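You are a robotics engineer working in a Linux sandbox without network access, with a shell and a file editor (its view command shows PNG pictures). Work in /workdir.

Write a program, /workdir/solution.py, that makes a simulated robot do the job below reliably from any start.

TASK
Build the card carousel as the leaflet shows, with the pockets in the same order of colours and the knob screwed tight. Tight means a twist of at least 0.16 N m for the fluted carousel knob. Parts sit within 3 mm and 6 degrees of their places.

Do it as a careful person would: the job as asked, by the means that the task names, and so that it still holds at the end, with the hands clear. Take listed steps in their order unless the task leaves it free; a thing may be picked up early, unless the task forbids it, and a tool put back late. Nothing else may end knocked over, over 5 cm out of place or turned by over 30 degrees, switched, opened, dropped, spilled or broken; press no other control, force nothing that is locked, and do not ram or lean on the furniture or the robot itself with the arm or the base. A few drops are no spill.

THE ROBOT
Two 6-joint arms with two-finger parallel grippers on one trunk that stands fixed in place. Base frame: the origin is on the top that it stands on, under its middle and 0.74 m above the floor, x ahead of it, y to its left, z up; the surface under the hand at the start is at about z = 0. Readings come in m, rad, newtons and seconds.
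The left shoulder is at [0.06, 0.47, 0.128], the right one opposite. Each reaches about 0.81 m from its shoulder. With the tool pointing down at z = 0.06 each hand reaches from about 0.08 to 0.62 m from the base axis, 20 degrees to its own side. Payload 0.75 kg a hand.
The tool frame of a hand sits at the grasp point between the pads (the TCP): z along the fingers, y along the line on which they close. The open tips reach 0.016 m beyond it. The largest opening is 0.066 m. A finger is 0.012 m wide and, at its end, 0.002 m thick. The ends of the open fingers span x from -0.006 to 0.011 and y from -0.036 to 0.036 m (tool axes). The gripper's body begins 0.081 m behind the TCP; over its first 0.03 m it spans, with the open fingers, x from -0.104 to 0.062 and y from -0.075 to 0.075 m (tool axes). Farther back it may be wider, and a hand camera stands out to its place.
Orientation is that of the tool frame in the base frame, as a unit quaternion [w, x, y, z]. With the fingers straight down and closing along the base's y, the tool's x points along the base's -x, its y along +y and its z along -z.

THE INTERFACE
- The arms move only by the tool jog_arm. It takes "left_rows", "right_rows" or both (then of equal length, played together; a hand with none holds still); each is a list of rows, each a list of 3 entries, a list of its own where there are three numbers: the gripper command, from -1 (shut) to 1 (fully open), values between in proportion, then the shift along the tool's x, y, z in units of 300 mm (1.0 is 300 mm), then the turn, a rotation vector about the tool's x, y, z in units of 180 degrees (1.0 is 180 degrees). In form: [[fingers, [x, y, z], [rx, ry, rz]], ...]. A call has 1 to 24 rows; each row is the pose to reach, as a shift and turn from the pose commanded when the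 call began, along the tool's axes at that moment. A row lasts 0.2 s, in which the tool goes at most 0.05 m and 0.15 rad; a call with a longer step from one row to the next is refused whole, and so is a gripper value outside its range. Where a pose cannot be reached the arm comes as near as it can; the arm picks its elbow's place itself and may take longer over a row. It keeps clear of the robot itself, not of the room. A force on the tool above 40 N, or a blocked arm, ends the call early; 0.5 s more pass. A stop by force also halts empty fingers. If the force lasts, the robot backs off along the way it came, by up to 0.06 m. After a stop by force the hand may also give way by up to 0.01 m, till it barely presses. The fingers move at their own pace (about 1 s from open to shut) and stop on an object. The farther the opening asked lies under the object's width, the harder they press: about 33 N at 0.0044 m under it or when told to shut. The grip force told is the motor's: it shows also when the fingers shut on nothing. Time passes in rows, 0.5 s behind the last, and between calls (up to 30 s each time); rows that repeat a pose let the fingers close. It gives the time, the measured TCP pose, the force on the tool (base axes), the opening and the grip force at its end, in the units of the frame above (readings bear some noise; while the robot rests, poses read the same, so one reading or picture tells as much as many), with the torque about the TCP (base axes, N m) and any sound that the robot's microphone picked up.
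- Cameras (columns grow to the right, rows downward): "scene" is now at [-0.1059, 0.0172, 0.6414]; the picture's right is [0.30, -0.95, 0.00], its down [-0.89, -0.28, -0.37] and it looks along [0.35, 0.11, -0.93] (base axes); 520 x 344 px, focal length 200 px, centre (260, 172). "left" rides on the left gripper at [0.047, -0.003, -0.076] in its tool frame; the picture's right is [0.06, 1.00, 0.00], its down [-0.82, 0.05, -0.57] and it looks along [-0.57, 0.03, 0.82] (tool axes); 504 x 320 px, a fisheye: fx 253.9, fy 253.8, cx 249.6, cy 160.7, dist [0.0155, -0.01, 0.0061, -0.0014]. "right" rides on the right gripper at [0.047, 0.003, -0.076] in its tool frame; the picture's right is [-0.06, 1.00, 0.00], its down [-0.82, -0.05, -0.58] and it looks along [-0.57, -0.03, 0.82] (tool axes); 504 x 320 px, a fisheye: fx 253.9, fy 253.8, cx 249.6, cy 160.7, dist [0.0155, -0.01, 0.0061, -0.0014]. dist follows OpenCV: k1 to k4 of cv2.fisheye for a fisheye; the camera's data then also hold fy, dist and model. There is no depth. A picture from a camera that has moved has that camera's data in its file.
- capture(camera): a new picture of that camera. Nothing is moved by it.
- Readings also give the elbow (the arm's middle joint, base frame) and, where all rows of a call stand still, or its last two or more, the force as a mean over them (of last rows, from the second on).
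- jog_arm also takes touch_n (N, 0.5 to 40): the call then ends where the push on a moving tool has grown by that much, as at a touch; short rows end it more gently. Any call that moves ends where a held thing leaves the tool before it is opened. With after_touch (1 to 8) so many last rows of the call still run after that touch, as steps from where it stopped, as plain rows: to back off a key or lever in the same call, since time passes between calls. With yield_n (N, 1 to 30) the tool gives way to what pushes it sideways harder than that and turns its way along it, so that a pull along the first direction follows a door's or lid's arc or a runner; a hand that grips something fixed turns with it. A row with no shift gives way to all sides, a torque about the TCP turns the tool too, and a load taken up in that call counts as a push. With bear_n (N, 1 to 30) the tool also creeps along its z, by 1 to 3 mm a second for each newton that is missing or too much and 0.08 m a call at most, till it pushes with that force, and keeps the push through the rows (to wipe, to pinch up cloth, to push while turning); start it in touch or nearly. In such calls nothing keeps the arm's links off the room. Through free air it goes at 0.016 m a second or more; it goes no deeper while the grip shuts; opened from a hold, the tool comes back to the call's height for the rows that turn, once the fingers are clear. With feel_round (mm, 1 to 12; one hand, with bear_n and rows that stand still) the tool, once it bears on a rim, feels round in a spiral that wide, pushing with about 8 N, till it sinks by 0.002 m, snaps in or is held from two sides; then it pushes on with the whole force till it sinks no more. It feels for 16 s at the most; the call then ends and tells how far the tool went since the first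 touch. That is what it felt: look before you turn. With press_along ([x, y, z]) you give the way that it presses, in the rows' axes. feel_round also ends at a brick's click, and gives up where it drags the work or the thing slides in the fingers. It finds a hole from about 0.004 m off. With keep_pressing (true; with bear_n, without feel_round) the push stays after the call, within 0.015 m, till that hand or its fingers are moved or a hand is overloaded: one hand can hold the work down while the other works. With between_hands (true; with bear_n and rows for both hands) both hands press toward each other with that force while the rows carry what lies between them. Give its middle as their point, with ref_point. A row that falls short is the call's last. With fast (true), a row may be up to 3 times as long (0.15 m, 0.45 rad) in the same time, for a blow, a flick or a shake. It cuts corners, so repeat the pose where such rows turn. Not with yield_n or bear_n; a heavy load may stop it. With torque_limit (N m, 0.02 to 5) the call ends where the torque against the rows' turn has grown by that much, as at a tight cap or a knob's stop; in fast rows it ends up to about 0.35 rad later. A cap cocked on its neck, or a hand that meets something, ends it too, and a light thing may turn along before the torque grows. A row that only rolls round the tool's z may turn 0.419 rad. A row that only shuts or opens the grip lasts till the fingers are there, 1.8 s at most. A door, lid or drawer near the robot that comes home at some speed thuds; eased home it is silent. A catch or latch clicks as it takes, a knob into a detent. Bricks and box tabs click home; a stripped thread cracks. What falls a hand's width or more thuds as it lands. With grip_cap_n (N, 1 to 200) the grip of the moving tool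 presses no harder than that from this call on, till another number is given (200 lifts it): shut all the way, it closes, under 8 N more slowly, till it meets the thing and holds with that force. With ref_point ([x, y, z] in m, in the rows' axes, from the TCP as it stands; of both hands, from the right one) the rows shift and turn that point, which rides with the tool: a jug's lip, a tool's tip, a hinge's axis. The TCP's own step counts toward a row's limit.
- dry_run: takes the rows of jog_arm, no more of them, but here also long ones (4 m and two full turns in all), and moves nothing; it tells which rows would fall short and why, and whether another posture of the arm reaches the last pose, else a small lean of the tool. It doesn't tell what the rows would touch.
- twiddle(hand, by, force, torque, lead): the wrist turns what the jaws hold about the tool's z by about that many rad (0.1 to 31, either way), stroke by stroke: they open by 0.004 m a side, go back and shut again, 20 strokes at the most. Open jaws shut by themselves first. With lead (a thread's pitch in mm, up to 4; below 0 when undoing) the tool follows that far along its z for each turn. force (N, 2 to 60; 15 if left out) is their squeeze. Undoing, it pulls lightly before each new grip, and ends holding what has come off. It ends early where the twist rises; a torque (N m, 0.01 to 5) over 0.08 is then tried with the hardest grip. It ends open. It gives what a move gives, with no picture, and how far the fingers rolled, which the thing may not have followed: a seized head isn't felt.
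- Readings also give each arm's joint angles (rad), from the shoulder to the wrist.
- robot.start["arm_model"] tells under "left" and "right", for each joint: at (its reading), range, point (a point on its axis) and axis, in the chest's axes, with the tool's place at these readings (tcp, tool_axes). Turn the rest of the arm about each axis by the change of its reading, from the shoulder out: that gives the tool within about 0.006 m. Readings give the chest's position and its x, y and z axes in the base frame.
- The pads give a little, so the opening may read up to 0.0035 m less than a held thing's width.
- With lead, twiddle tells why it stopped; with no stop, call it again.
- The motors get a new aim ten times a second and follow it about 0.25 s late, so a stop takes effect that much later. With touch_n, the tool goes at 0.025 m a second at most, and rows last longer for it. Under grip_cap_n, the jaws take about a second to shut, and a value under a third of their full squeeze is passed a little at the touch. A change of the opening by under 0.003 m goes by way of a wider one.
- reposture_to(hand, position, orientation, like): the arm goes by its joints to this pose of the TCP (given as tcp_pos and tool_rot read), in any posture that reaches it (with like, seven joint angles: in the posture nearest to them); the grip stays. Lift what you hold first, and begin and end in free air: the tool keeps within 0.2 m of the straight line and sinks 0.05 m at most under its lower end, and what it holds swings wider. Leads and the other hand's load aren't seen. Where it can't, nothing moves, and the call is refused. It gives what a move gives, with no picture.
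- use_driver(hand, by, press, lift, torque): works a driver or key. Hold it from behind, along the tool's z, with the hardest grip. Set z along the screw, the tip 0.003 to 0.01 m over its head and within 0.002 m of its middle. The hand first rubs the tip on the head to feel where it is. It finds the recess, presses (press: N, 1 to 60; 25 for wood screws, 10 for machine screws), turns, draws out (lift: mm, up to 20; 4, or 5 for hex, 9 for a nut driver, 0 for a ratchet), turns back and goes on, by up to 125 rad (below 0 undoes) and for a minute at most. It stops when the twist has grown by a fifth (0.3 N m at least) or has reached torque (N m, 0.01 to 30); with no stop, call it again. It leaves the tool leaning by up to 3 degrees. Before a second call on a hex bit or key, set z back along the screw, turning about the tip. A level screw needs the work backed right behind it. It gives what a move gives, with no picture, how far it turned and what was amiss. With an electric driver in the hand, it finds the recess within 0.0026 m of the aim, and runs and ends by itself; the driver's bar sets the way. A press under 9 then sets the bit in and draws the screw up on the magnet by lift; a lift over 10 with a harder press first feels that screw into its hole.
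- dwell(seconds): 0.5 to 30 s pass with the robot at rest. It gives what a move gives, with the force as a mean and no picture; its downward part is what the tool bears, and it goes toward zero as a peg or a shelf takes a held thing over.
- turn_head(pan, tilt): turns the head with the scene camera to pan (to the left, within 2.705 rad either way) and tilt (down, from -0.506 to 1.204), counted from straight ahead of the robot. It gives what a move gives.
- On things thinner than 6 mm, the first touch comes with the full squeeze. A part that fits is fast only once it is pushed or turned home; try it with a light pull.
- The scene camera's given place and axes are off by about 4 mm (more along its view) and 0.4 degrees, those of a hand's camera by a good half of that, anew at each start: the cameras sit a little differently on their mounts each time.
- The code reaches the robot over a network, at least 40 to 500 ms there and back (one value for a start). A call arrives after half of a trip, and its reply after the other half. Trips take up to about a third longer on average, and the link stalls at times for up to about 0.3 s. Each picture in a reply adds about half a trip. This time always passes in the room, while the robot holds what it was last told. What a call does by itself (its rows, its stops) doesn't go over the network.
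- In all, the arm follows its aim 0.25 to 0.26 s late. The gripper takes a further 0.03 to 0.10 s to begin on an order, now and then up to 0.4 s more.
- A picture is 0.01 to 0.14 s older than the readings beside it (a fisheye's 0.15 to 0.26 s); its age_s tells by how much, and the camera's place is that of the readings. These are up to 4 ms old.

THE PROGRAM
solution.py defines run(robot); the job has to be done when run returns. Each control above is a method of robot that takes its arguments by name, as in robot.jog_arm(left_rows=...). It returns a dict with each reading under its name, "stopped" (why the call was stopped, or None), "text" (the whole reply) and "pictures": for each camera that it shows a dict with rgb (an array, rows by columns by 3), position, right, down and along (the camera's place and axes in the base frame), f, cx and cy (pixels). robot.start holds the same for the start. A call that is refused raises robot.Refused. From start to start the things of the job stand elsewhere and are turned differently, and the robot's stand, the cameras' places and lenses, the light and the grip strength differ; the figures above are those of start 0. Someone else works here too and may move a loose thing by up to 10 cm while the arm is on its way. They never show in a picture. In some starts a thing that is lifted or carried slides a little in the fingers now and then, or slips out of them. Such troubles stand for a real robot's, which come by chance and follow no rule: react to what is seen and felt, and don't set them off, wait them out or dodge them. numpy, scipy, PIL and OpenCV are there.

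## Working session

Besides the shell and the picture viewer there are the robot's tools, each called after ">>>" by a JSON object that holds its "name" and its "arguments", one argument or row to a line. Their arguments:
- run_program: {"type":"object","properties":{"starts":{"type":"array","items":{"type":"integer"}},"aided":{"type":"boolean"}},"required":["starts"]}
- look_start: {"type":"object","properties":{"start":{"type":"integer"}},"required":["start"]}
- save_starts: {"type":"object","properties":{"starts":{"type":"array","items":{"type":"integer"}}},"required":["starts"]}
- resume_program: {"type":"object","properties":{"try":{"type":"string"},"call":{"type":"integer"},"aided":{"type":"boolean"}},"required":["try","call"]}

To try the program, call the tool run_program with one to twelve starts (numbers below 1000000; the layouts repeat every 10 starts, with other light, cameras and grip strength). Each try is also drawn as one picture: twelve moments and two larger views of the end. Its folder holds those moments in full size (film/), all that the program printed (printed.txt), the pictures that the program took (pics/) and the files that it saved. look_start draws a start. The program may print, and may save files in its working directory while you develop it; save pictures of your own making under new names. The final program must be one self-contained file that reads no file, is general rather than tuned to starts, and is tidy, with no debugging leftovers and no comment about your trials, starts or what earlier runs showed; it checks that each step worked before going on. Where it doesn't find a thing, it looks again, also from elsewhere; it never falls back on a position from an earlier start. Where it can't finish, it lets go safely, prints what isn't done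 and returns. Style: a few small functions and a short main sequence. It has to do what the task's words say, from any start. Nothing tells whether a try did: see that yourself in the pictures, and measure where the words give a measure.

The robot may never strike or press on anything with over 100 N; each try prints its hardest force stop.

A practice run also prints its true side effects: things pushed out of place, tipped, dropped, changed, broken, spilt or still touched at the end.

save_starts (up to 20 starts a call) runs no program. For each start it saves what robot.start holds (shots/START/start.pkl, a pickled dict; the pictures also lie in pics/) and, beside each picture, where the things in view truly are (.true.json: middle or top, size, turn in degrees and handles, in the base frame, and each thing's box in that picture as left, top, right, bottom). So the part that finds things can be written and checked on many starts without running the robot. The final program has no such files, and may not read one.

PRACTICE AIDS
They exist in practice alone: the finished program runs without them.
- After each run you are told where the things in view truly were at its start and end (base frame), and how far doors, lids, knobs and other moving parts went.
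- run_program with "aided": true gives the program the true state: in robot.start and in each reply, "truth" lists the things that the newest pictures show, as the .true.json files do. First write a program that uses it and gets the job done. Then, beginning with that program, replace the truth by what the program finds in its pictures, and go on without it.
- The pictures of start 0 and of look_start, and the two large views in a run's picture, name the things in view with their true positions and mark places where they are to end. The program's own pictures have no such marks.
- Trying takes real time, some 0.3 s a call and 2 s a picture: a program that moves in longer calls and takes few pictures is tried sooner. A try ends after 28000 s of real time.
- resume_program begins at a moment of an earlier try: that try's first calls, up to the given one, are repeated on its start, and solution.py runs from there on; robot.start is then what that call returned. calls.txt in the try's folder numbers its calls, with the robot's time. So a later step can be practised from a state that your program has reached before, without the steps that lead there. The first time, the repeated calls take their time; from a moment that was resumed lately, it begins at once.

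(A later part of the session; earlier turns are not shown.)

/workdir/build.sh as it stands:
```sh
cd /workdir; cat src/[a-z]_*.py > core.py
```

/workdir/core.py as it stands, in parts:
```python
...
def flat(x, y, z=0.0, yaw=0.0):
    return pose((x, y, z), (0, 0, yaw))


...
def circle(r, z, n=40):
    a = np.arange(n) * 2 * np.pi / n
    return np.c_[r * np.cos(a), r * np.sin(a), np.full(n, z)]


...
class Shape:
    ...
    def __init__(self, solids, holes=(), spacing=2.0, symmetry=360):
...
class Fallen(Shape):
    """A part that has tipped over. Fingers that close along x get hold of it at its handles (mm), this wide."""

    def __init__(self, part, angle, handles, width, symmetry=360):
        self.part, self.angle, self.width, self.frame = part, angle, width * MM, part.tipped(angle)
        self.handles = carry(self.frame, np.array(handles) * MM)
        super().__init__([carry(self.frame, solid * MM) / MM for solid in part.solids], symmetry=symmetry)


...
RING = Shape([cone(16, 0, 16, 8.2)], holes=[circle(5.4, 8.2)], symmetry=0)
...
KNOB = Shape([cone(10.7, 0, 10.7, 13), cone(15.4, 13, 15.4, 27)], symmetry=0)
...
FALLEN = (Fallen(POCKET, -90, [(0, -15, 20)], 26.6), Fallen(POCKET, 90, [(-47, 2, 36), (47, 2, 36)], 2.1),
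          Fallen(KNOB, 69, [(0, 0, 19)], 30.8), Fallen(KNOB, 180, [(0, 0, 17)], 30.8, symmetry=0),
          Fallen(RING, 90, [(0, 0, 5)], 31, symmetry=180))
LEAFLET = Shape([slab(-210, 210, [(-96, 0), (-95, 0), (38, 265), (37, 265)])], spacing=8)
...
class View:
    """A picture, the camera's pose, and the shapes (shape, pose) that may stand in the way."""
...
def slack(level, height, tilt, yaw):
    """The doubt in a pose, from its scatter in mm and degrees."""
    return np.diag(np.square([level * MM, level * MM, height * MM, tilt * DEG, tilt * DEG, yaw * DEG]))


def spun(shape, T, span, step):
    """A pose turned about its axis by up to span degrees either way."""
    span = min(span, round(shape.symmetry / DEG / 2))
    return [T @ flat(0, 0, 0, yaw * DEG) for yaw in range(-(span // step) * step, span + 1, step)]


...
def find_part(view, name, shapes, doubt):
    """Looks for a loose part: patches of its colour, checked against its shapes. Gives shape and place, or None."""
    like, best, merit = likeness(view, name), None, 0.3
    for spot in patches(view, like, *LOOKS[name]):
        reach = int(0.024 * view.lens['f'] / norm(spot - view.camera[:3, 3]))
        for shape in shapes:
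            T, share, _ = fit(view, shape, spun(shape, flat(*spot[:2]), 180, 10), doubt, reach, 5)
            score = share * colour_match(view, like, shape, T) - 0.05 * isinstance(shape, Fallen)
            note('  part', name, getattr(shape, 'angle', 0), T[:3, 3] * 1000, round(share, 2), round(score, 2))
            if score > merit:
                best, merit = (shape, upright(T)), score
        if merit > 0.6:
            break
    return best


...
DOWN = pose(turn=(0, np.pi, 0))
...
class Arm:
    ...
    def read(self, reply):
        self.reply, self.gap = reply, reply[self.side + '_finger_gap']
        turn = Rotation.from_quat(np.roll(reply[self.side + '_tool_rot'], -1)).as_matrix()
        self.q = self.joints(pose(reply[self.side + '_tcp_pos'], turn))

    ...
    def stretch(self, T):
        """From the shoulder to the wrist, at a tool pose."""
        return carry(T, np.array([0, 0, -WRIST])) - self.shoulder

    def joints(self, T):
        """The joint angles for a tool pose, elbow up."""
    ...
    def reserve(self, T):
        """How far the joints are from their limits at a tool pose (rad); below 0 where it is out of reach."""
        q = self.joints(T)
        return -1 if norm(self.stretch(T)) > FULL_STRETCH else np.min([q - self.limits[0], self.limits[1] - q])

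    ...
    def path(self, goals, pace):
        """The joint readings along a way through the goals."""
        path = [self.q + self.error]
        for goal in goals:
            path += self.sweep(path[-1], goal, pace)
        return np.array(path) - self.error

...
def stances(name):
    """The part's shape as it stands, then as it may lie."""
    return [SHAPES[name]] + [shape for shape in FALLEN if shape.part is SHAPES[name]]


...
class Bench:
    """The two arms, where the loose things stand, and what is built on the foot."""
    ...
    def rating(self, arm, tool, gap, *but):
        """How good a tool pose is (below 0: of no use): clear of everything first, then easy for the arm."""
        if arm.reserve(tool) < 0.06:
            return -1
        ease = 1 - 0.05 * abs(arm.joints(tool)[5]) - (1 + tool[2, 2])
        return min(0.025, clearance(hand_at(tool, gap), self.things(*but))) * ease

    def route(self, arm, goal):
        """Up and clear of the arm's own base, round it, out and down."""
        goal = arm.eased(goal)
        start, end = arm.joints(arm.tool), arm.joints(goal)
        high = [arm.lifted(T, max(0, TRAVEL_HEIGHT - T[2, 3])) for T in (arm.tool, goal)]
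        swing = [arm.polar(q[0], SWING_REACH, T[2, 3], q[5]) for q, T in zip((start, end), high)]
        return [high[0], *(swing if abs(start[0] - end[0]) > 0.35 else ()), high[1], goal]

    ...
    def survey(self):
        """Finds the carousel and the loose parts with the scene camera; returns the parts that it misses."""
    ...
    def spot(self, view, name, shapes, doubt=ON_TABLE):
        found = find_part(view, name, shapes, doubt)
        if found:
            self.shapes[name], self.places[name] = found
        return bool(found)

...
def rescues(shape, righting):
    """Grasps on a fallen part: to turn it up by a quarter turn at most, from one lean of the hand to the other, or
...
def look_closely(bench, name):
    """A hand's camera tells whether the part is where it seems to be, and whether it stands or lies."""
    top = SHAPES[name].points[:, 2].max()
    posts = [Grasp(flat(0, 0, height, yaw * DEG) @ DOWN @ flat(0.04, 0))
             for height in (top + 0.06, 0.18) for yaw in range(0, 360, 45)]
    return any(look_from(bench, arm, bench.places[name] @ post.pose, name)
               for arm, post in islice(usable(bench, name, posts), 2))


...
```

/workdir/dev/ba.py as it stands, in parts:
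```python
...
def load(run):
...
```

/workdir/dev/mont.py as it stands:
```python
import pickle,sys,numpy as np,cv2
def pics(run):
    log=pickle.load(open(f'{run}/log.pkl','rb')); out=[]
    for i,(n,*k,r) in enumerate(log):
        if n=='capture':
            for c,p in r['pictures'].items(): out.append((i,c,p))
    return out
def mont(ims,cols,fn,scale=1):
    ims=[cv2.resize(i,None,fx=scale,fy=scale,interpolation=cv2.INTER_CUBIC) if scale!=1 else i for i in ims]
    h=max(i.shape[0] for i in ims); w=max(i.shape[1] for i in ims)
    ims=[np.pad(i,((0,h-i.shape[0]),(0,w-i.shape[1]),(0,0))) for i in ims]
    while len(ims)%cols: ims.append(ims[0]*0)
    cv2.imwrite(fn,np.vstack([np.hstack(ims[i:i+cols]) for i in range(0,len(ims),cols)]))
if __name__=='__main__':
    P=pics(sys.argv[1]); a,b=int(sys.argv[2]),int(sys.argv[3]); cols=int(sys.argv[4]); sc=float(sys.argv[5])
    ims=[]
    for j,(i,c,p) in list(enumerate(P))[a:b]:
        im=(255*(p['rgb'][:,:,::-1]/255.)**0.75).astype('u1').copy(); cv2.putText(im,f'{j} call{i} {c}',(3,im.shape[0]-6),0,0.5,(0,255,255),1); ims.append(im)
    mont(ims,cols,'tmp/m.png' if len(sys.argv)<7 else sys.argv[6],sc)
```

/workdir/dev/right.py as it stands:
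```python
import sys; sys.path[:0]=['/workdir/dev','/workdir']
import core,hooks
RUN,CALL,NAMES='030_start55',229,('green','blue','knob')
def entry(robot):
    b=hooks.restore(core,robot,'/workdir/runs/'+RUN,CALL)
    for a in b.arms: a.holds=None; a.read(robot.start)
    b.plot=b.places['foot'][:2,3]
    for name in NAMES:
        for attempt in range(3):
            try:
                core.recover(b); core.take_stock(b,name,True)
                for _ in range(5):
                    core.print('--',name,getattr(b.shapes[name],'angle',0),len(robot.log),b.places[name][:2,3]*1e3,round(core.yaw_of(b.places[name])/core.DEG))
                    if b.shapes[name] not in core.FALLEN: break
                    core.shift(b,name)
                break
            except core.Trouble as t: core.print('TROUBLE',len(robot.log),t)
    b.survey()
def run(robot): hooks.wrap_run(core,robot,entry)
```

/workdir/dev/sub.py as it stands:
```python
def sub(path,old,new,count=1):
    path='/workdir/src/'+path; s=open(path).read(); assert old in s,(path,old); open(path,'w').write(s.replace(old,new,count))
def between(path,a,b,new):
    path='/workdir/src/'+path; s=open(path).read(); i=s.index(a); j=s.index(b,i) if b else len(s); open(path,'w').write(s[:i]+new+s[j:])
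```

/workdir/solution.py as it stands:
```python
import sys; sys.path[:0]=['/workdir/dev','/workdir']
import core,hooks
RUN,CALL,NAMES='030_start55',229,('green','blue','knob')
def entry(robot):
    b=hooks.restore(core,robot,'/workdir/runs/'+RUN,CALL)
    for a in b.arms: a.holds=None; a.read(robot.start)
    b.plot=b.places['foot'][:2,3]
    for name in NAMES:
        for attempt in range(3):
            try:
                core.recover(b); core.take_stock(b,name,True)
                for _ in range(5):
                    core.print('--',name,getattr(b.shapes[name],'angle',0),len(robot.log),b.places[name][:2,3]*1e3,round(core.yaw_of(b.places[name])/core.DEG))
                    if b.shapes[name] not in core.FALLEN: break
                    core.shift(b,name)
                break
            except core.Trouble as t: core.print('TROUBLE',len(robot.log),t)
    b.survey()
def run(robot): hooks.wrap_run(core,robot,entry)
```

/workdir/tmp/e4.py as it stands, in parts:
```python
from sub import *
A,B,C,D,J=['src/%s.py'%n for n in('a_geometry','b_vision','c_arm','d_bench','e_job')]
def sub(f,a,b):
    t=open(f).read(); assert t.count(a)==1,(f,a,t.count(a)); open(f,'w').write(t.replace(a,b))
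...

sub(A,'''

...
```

View /workdir/tmp/m1.png

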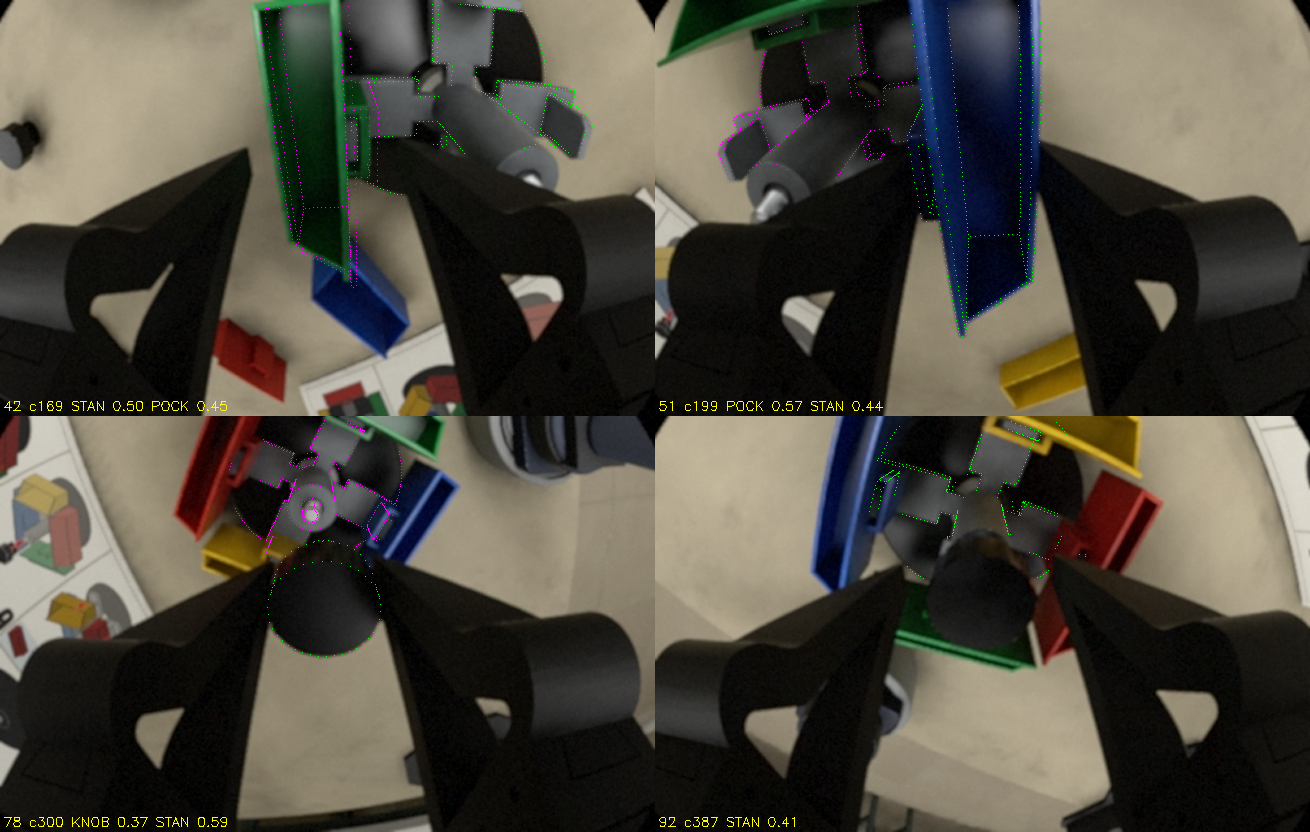

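View /workdir/runs/033_start55/film.png

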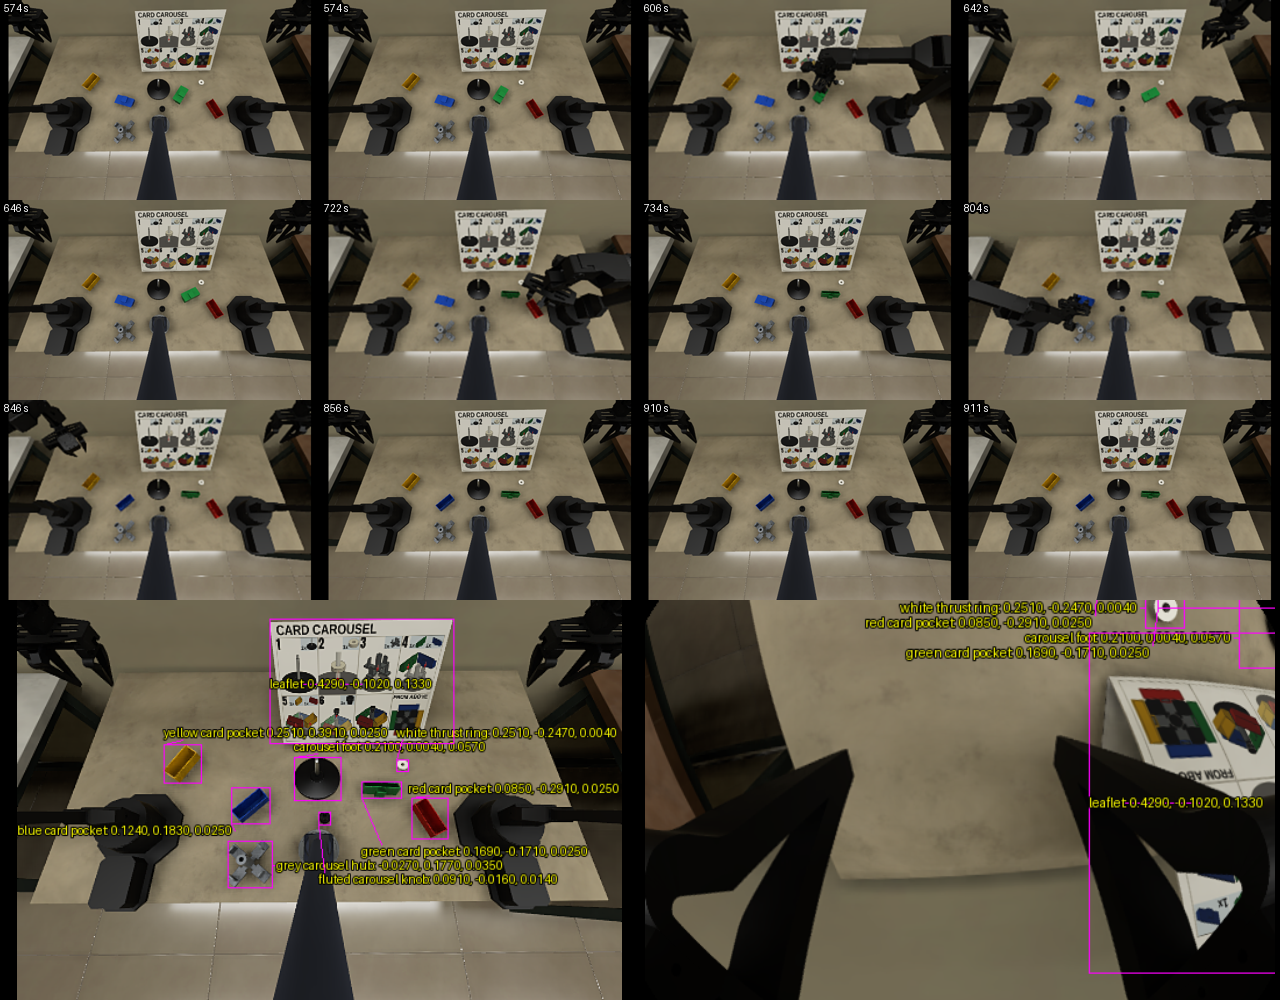

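```bash
cd /workdir; python dev/show.py runs/033_start55 c7,66,107,115 2 1.3
```

```text
22 pictures
```

View /workdir/tmp/m.png

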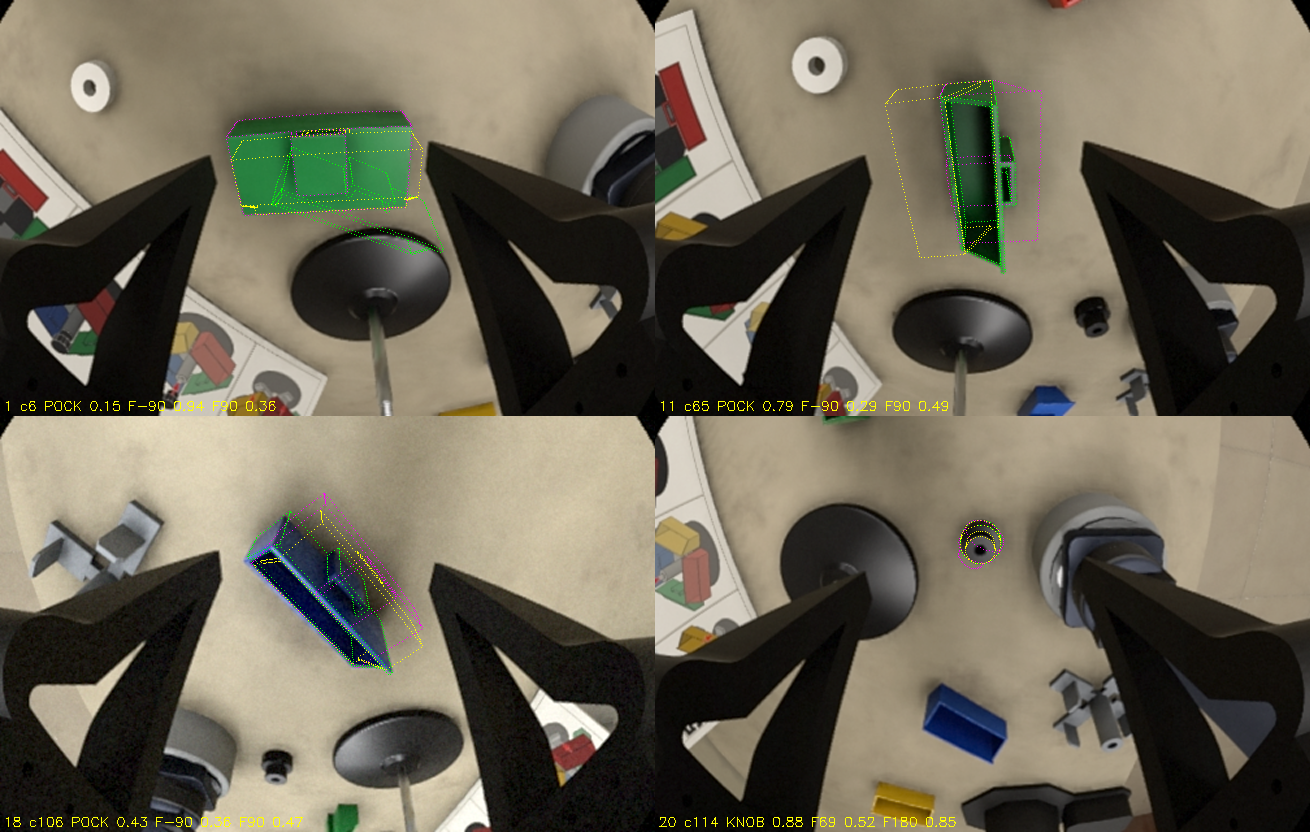

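```bash
cd /workdir; cat > tmp/e5.py <<'E'
exec(open('tmp/e4.py').read().split("sub(A,'''")[0])
sub(A,"def __init__(self, part, angle, handles, width, symmetry=360):","def __init__(self, part, angle, handles, width, **looks):")
sub(A,"for solid in part.solids], symmetry=symmetry)","for solid in part.solids], **looks)")
sub(A,"Fallen(KNOB, 69, [(0, 0, 19)], 30.8), Fallen(KNOB, 180, [(0, 0, 17)], 30.8, symmetry=0),\n          Fallen(RING, 90, [(0, 0, 5)], 31, symmetry=180))",
 "Fallen(KNOB, 69, [(0, 0, 19)], 30.8), Fallen(KNOB, 180, [(0, 0, 17)], 30.8, holes=[circle(4.2, 27)], symmetry=0),\n          Fallen(RING, 90, [(0, 0, 5)], 31, symmetry=180))")
sub(B,"spun(shape, flat(*spot[:2]), 180, 10), doubt, reach, 5)","spun(shape, flat(*spot[:2]), 180, 10 if reach < 12 else 4), doubt, reach, 5)")
sub(B," - 0.05 * isinstance(shape, Fallen)","")
sub(J,"@ DOWN @ flat(0.04, 0))","@ DOWN @ flat(0.7 * height, 0))")
E
python tmp/e5.py; sh build.sh; cat > tmp/t_close.py <<'E'
import sys,pickle,time; sys.path[:0]=['.','dev']
import core
from core import *
np.set_printoptions(precision=0,suppress=True,linewidth=200)
core.note=lambda *a:a[-1]>.15 and print(*a)
d=sys.argv[1]; L=pickle.load(open(d+'/log.pkl','rb')); F=pickle.load(open(d+'/fits.pkl','rb'))
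for x in sys.argv[2:]:
    c,name=x.split(':'); f=[f for f in F if f['call']==int(c)][0]
    v=View([p for n,p in L[int(c)][2]['pictures'].items()][0],f['camera']); v.screens=[(getattr(core,n),P) for n,P in f['screens'] if n in('FINGER','MAST','ARM_BASE','LEAFLET')+('FOOT',)*(name!='foot')]
    t=time.time(); r=find_part(v,name,stances(name),slack(20,5,3,10)); print(x,'->',r and (getattr(r[0],'angle',0),r[1][:2,3]*1e3),'%.1fs'%(time.time()-t))
E
python tmp/t_close.py runs/033_start55 106:blue 106:knob 65:knob 114:knob 6:ring 65:ring 6:foot 65:foot 114:foot 114:hub 114:blue 106:hub
```

```text
  part blue 0 [128. 181.   2.] 0.43 0.32
  part blue 90 [134. 173.   1.] 0.47 0.17
106:blue -> (0, array([128., 181.])) 3.2s
  part knob 0 [93. -9. -3.] 0.65 0.42
  part knob 69 [ 92. -21.  -1.] 0.74 0.54
  part knob 180 [ 90. -26.   0.] 0.92 0.74
106:knob -> (180, array([ 90., -26.])) 0.5s
  part knob 69 [ 177. -115.   -3.] 0.4 0.18
65:knob -> None 3.0s
  part knob 0 [ 86. -14.  -4.] 0.88 0.64
  part knob 69 [ 89. -10.   1.] 0.52 0.32
  part knob 180 [ 86. -12.   3.] 0.85 0.53
114:knob -> (0, array([ 86., -14.])) 0.6s
  part ring 0 [ 256. -245.    1.] 0.89 0.56
  part ring 90 [ 251. -242.   -4.] 0.55 0.35
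  part ring 90 [343.  97.  -0.] 0.46 0.23
6:ring -> (0, array([ 256., -245.])) 1.4s
  part ring 0 [ 255. -239.    1.] 0.95 0.71
  part ring 90 [ 253. -240.   -4.] 0.39 0.22
65:ring -> (0, array([ 255., -239.])) 0.3s
  part foot 0 [211.   7.   1.] 0.78 0.67
6:foot -> (0, array([211.,   7.])) 0.2s
  part foot 0 [209.  14.   3.] 0.81 0.69
65:foot -> (0, array([209.,  14.])) 0.2s
114:foot -> None 0.7s
114:hub -> None 2.4s
  part blue 0 [114. 193.   1.] 0.82 0.79
  part blue -90 [120. 195.   6.] 0.56 0.42
  part blue 90 [112. 196.   2.] 0.51 0.38
114:blue -> (0, array([114., 193.])) 1.4s
106:hub -> None 1.8sTraceback (most recent call last):
  File "/workdir/tmp/e5.py", line 1, in <module>
    exec(open('tmp/e4.py').read().split("sub(A,'''")[0])
    ~~~~^^^^^^^^^^^^^^^^^^^^^^^^^^^^^^^^^^^^^^^^^^^^^^^^
  File "<string>", line 1, in <module>
ModuleNotFoundError: No module named 'sub'
```

```bash
cd /workdir; cat > dev/ed.py <<'E'
A,B,C,D,J=['/workdir/src/%s.py'%n for n in('a_geometry','b_vision','c_arm','d_bench','e_job')]
def sub(f,a,b):
    t=open(f).read(); assert t.count(a)==1,(f,a,t.count(a)); open(f,'w').write(t.replace(a,b))
def between(f,a,b,new):
    t=open(f).read(); i=t.index(a); j=t.index(b,i) if b else len(t); open(f,'w').write(t[:i]+new+t[j:])
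E
sed -i '1s/.*/from ed import */' tmp/e5.py; PYTHONPATH=dev python tmp/e5.py; sh build.sh; python tmp/t_close.py runs/033_start55 106:blue 106:knob 114:knob 6:ring 65:green
```

```text
  part blue 0 [126. 179.   1.] 0.78 0.71
  part blue 90 [128. 179.   1.] 0.49 0.26
106:blue -> (0, array([126., 179.])) 7.7s
  part knob 0 [93. -9. -3.] 0.65 0.42
  part knob 69 [ 90. -21.  -1.] 0.76 0.59
  part knob 180 [ 90. -26.   0.] 0.93 0.79
106:knob -> (180, array([ 90., -26.])) 0.9s
  part knob 0 [ 86. -14.  -4.] 0.88 0.64
  part knob 69 [ 87. -16.  -1.] 0.45 0.26
  part knob 180 [ 87. -12.   2.] 0.86 0.58
114:knob -> (0, array([ 86., -14.])) 0.9s
  part ring 0 [ 256. -245.    1.] 0.89 0.56
  part ring 90 [ 251. -243.   -4.] 0.53 0.39
  part ring 90 [343.  98.  -0.] 0.52 0.32
6:ring -> (0, array([ 256., -245.])) 3.7s
  part green 0 [ 171. -166.    1.] 0.79 0.59
  part green 90 [ 163. -170.   -8.] 0.39 0.16
65:green -> (0, array([ 171., -166.])) 9.5s
```

```bash
cd /workdir; python - <<'E'
t=open('dev/right.py').read()
t=t.replace("RUN,CALL,NAMES='030_start55',229,('green','blue','knob')\n","CASES={574:('030_start55',229,('knob',)),540:('030_start56',240,('green','yellow','knob')),59:('030_start47',28,('knob',)),323:('030_start50',165,('ring',))}\n")
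t=t.replace("    b=hooks.restore","    RUN,CALL,NAMES=CASES[min(CASES,key=lambda k:abs(k-robot.start['t']))]\n    b=hooks.restore")
t=t.replace("    b.plot=b.places['foot'][:2,3]\n","    b.survey(); b.plot=b.places['foot'][:2,3]\n")
open('dev/right.py','w').write(t)
E
cp dev/right.py solution.py
```

```text
(no output)
```

>>> {"name": "resume_program", "arguments": {
  "try": "030_start55",
  "call": 229
}}

```text
start 55: the program ran to its end; ended at 695 s after 36 calls; force stops 0; side effects: none; picture: runs/034_start55/film.png
truly, at the start (base frame, m): carousel foot middle [0.21, 0.004, 0.057], turned -179.0 degrees; white thrust ring middle [0.242, -0.209, 0.004], turned 31.0 degrees; grey carousel hub middle [0.006, 0.154, 0.035], turned 143.0 degrees; red card pocket middle [0.098, -0.263, 0.025], turned -155.0 degrees; yellow card pocket middle [0.232, 0.374, 0.025], turned -24.0 degrees; blue card pocket middle [0.176, 0.174, 0.025], turned -107.0 degrees; green card pocket middle [0.155, -0.139, 0.025], turned 146.0 degrees; fluted carousel knob middle [0.036, -0.096, 0.014], turned -9.0 degrees
truly, at the end (base frame, m): carousel foot middle [0.21, 0.004, 0.057], turned -179.0 degrees; white thrust ring middle [0.251, -0.247, 0.004], turned 44.0 degrees; grey carousel hub middle [-0.027, 0.177, 0.035], turned 142.0 degrees; red card pocket middle [0.085, -0.291, 0.025], turned -155.0 degrees; yellow card pocket middle [0.251, 0.391, 0.025], turned -29.0 degrees; blue card pocket middle [0.131, 0.188, 0.017], turned -107.0 degrees; green card pocket middle [0.17, -0.117, 0.017], turned 147.0 degrees; fluted carousel knob middle [0.091, -0.016, 0.014], turned -58.0 degrees; leaflet middle [0.429, -0.102, 0.133], turned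 -89.0 degrees
-- knob 180 8 [ 91.7 -16.6] 0
TROUBLE 10 the right arm cannot reach [ 0.1 -0.   0.2]
-- knob 180 18 [ 92.  -15.5] 0
TROUBLE 22 the right arm fell short: out of reach
-- knob 180 30 [ 92.  -16.2] 0
TROUBLE 34 the right arm fell short: out of reach
```

>>> {"name": "resume_program", "arguments": {
  "try": "030_start56",
  "call": 240
}}

```text
start 56: the program ran to its end; ended at 924 s after 127 calls; force stops 0; side effects: none; picture: runs/035_start56/film.png
truly, at the start (base frame, m): carousel foot middle [0.129, 0.009, 0.057], turned -87.0 degrees; white thrust ring middle [-0.011, -0.168, 0.004], turned -157.0 degrees; grey carousel hub middle [0.032, 0.243, 0.035], turned 37.0 degrees; red card pocket middle [0.138, -0.152, 0.025], turned -77.0 degrees; yellow card pocket middle [0.315, 0.365, 0.025], turned 93.0 degrees; blue card pocket middle [0.203, 0.296, 0.025], turned 91.0 degrees; green card pocket middle [0.212, -0.28, 0.025], turned 149.0 degrees; fluted carousel knob middle [0.028, -0.26, 0.014], turned 39.0 degrees; leaflet middle [0.407, 0.011, 0.133], turned -83.0 degrees
truly, at the end (base frame, m): carousel foot middle [0.129, 0.009, 0.057], turned -87.0 degrees; white thrust ring middle [-0.034, -0.202, 0.004], turned -132.0 degrees; grey carousel hub middle [0.017, 0.277, 0.035], turned 37.0 degrees; red card pocket middle [0.082, -0.231, 0.025], turned -82.0 degrees; yellow card pocket middle [0.18, 0.204, 0.025], turned 123.0 degrees; blue card pocket middle [0.213, 0.335, 0.025], turned 92.0 degrees; green card pocket middle [0.202, -0.309, 0.025], turned -1.0 degrees; fluted carousel knob middle [0.094, -0.358, 0.014], turned 94.0 degrees
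-- green 90 8 [ 181.1 -323.6] -29
-- green 90 35 [ 196.4 -309.1] 60
-- green 0 65 [ 201.6 -308.1] -179
-- yellow -90 71 [364.7 367.9] -87
-- yellow 0 101 [181.4 198.5] -57
-- knob 180 109 [  87.7 -364.4] 0
TROUBLE 109 the knob cannot be got at
-- knob 180 117 [  88.7 -364.3] 0
TROUBLE 117 the knob cannot be got at
-- knob 180 125 [  88.1 -364.1] 0
TROUBLE 125 the knob cannot be got at
```

>>> {"name": "resume_program", "arguments": {
  "try": "030_start47",
  "call": 28
}}

```text
start 47: the program ran to its end; ended at 168 s after 41 calls; force stops 0; side effects: none; picture: runs/036_start47/film.png
truly, at the start (base frame, m): carousel foot middle [0.193, -0.016, 0.057], turned -26.0 degrees; white thrust ring middle [0.08, -0.296, 0.004], turned -155.0 degrees; grey carousel hub middle [0.072, 0.272, 0.035], turned 53.0 degrees; red card pocket middle [0.029, -0.132, 0.025], turned -29.0 degrees; yellow card pocket middle [0.261, 0.291, 0.025], turned -34.0 degrees; blue card pocket middle [0.267, 0.174, 0.025], turned -60.0 degrees; green card pocket middle [0.262, -0.344, 0.025], turned -168.0 degrees; fluted carousel knob middle [0.188, -0.204, 0.014], turned 7.0 degrees; leaflet middle [0.446, -0.046, 0.133], turned -95.0 degrees
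truly, at the end (base frame, m): carousel foot middle [0.193, -0.016, 0.057], turned -26.0 degrees; white thrust ring middle [0.08, -0.296, 0.004], turned -155.0 degrees; grey carousel hub middle [0.072, 0.272, 0.035], turned 53.0 degrees; red card pocket middle [0.029, -0.132, 0.025], turned -29.0 degrees; yellow card pocket middle [0.261, 0.291, 0.025], turned -34.0 degrees; blue card pocket middle [0.267, 0.174, 0.025], turned -60.0 degrees; green card pocket middle [0.262, -0.344, 0.025], turned -168.0 degrees; fluted carousel knob middle [0.111, -0.216, 0.014], turned 89.0 degrees
-- knob 69 8 [  84.5 -180.7] 93
-- knob 0 39 [ 118.  -211.3] -2
```

>>> {"name": "resume_program", "arguments": {
  "try": "030_start50",
  "call": 165
}}

```text
start 50: the program ran to its end; ended at 513 s after 72 calls; force stops 0; side effects: none; picture: runs/037_start50/film.png
truly, at the start (base frame, m): carousel foot middle [0.239, -0.035, 0.057], turned -19.0 degrees; white thrust ring middle [0.168, -0.173, 0.004], turned 40.0 degrees; grey carousel hub middle [0.053, 0.266, 0.035], turned 79.0 degrees; red card pocket middle [0.066, -0.099, 0.025], turned 84.0 degrees; yellow card pocket middle [0.196, 0.356, 0.025], turned -125.0 degrees; blue card pocket middle [0.204, 0.102, 0.025], turned 163.0 degrees; green card pocket middle [0.17, -0.274, 0.025], turned 120.0 degrees; fluted carousel knob middle [0.048, -0.229, 0.014], turned 28.0 degrees; leaflet middle [0.46, 0.045, 0.133], turned -87.0 degrees
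truly, at the end (base frame, m): carousel foot middle [0.239, -0.035, 0.057], turned -19.0 degrees; white thrust ring middle [0.162, -0.208, 0.015], turned 83.0 degrees; grey carousel hub middle [0.049, 0.252, 0.035], turned 82.0 degrees; red card pocket middle [0.069, -0.093, 0.025], turned 85.0 degrees; yellow card pocket middle [0.196, 0.356, 0.025], turned -125.0 degrees; blue card pocket middle [0.206, 0.103, 0.025], turned 163.0 degrees; green card pocket middle [0.169, -0.275, 0.025], turned 119.0 degrees; fluted carousel knob middle [0.021, -0.254, 0.014], turned 28.0 degrees
-- ring 90 29 [ 157.8 -206.4] 86
TROUBLE 29 the ring cannot be got at
-- ring 90 37 [ 159.9 -206.5] 83
TROUBLE 37 the ring cannot be got at
-- ring 90 70 [ 158.5 -207. ] 83
TROUBLE 70 the ring cannot be got at
```

```bash
cd /workdir; cat > tmp/t34.py <<'E'
import sys; sys.path[:0]=['dev','.']
import core,hooks,pickle,numpy as np
from core import *
np.set_printoptions(precision=2,suppress=True,linewidth=200)
L=pickle.load(open('runs/034_start55/log.pkl','rb')); L0=pickle.load(open('runs/030_start55/log.pkl','rb'))
for i,(n,k,r) in enumerate(L):
    if 7<i<26: print(i,n,(r.get('text','')[:230] if n=='dry_run' or 'out of reach' in r.get('text','') else ''),r.get('right_tcp_pos'))
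class R:
    start=L0[0][2]; Refused=KeyError
    def dry_run(s,**k): return {'text':''}
R.start={**L0[0][2],**L[0][2]}
S=pickle.load(open('runs/034_start55/states.pkl','rb'))[9]; b=Bench(R()); vars(b).update(S['bench']); b.shapes['knob']=FALLEN[3]
for a,s in zip(b.arms,S['arms']): vars(a).update(s)
for arm in b.arms:
  for G in rescues(FALLEN[3],True):
    T=b.places['knob']@G.pose; r=b.rating(arm,T,G.opening,'knob')
    if r>0: print(arm.side,round(r*1e3,1),T[:3,2],arm.joints(T),round(norm(arm.stretch(T)),3),[round(arm.reserve(P),2) for P in b.route(arm,T)])
E
python tmp/t34.py
```

```text
8 dry_run every row is in reach None
9 jog_arm  [0.0907, -0.1453, 0.179]
10 jog_arm  [0.3126, -0.4725, 0.2584]
11 jog_arm  [0.3122, -0.4731, 0.2593]
12 capture  None
13 dry_run every row is in reach None
14 jog_arm  [0.3125, -0.4732, 0.2608]
15 jog_arm  [0.0912, -0.1466, 0.2084]
16 jog_arm  [0.0916, -0.1468, 0.1797]
17 capture  None
18 dry_run every row is in reach None
19 jog_arm  [0.092, -0.1461, 0.1808]
20 jog_arm t: 645.4
left_tcp_pos: [0.3196, 0.4726, 0.2639]
left_tool_rot: [0.0, 0.019, 1.0, 0.018]
left_wrist_force: [-0.6, 0.3, -1.0]
left_torque: [-0.02, 0.01, 0.01]
left_finger_gap: 0.0312
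left_gripper_force: 0.1
left_joint angles: [0.017 [0.0999, -0.0305, 0.2119]
21 reposture_to  [0.1004, -0.0305, 0.2134]
22 jog_arm  [0.2226, -0.274, 0.2292]
23 jog_arm  [0.3143, -0.472, 0.2612]
24 capture  None
25 dry_run every row is in reach None
left 1.9 [-0.32 -0.56 -0.77] [-1.3   0.39  1.97 -1.13  0.53 -1.42] 0.382 [np.float64(0.53), np.float64(0.52), np.float64(0.7), np.float64(0.73), np.float64(0.33)]
left 1.6 [-0.16 -0.62 -0.77] [-1.38  0.34  2.06 -1.26  0.29 -1.55] 0.361 [np.float64(0.53), np.float64(0.52), np.float64(0.7), np.float64(0.55), np.float64(0.09)]
right 0.2 [-0.17  0.62 -0.77] [1.36 0.27 2.19 1.42 0.3  1.35] 0.33 [np.float64(0.7), np.float64(0.55), np.float64(0.08)]
right 2.1 [-0.32 -0.56 -0.77] [1.4  1.03 0.74 0.24 2.02 0.38] 0.584 [np.float64(0.7), np.float64(0.07), np.float64(0.17)]
right 1.8 [-0.16 -0.62 -0.77] [1.46 1.09 0.62 0.11 2.12 0.17] 0.593 [np.float64(0.7), np.float64(0.1), np.float64(0.11)]
```

```bash
cd /workdir; grep -E "part ring|^--|TROU" runs/037_start50/notes.txt | grep -vE " (0\.[0-1][0-9]?|-0\.[0-9]*)$" | cut -c1-80 | head -40; python dev/show.py runs/037_start50 0:12 4 0.65
```

```text
  part ring 90 [ -81.  -251.8   -0. ] 0.89 0.29
  part ring 90 [ -81.1 -259.1   -0. ] 0.93 0.38
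  part ring 90 [ -96.6 -172.3    0. ] 0.63 0.23
  part ring 90 [ -79.1 -394.1   -0.5] 0.4 0.21
  part ring 90 [ -91.  -226.1    0.1] 0.5 0.23
  part ring 90 [ 158.8 -201.     0.3] 0.84 0.42
  part ring 90 [ 157.8 -206.4    0.6] 0.91 0.49
-- ring 90 29 [ 157.8 -206.4] 86
TROUBLE 29 the ring cannot be got at
  part ring 90 [ -81.  -252.6   -0. ] 0.92 0.3
  part ring 90 [ 160.  -208.3    0. ] 0.93 0.34
  part ring 90 [ 159.9 -206.5    0.8] 0.98 0.55
-- ring 90 37 [ 159.9 -206.5] 83
TROUBLE 37 the ring cannot be got at
  part ring 90 [ -81.  -259.2    0. ] 0.93 0.35
  part ring 90 [ -96.4 -171.2   -0. ] 0.71 0.24
  part ring 90 [ -76.5 -388.5    0.7] 0.33 0.21
  part ring 90 [ -90.7 -221.5   -0.1] 0.44 0.2
  part ring 90 [ 153.2 -211.3   -0.1] 0.85 0.37
  part ring 90 [ 158.5 -207.     0.7] 0.93 0.51
  part ring 90 [370.6  55.5   0.1] 0.65 0.2
-- ring 90 70 [ 158.5 -207. ] 83
TROUBLE 70 the ring cannot be got at
  part ring 90 [ -80.7 -260.4   -0. ] 0.93 0.34
19 pictures
```

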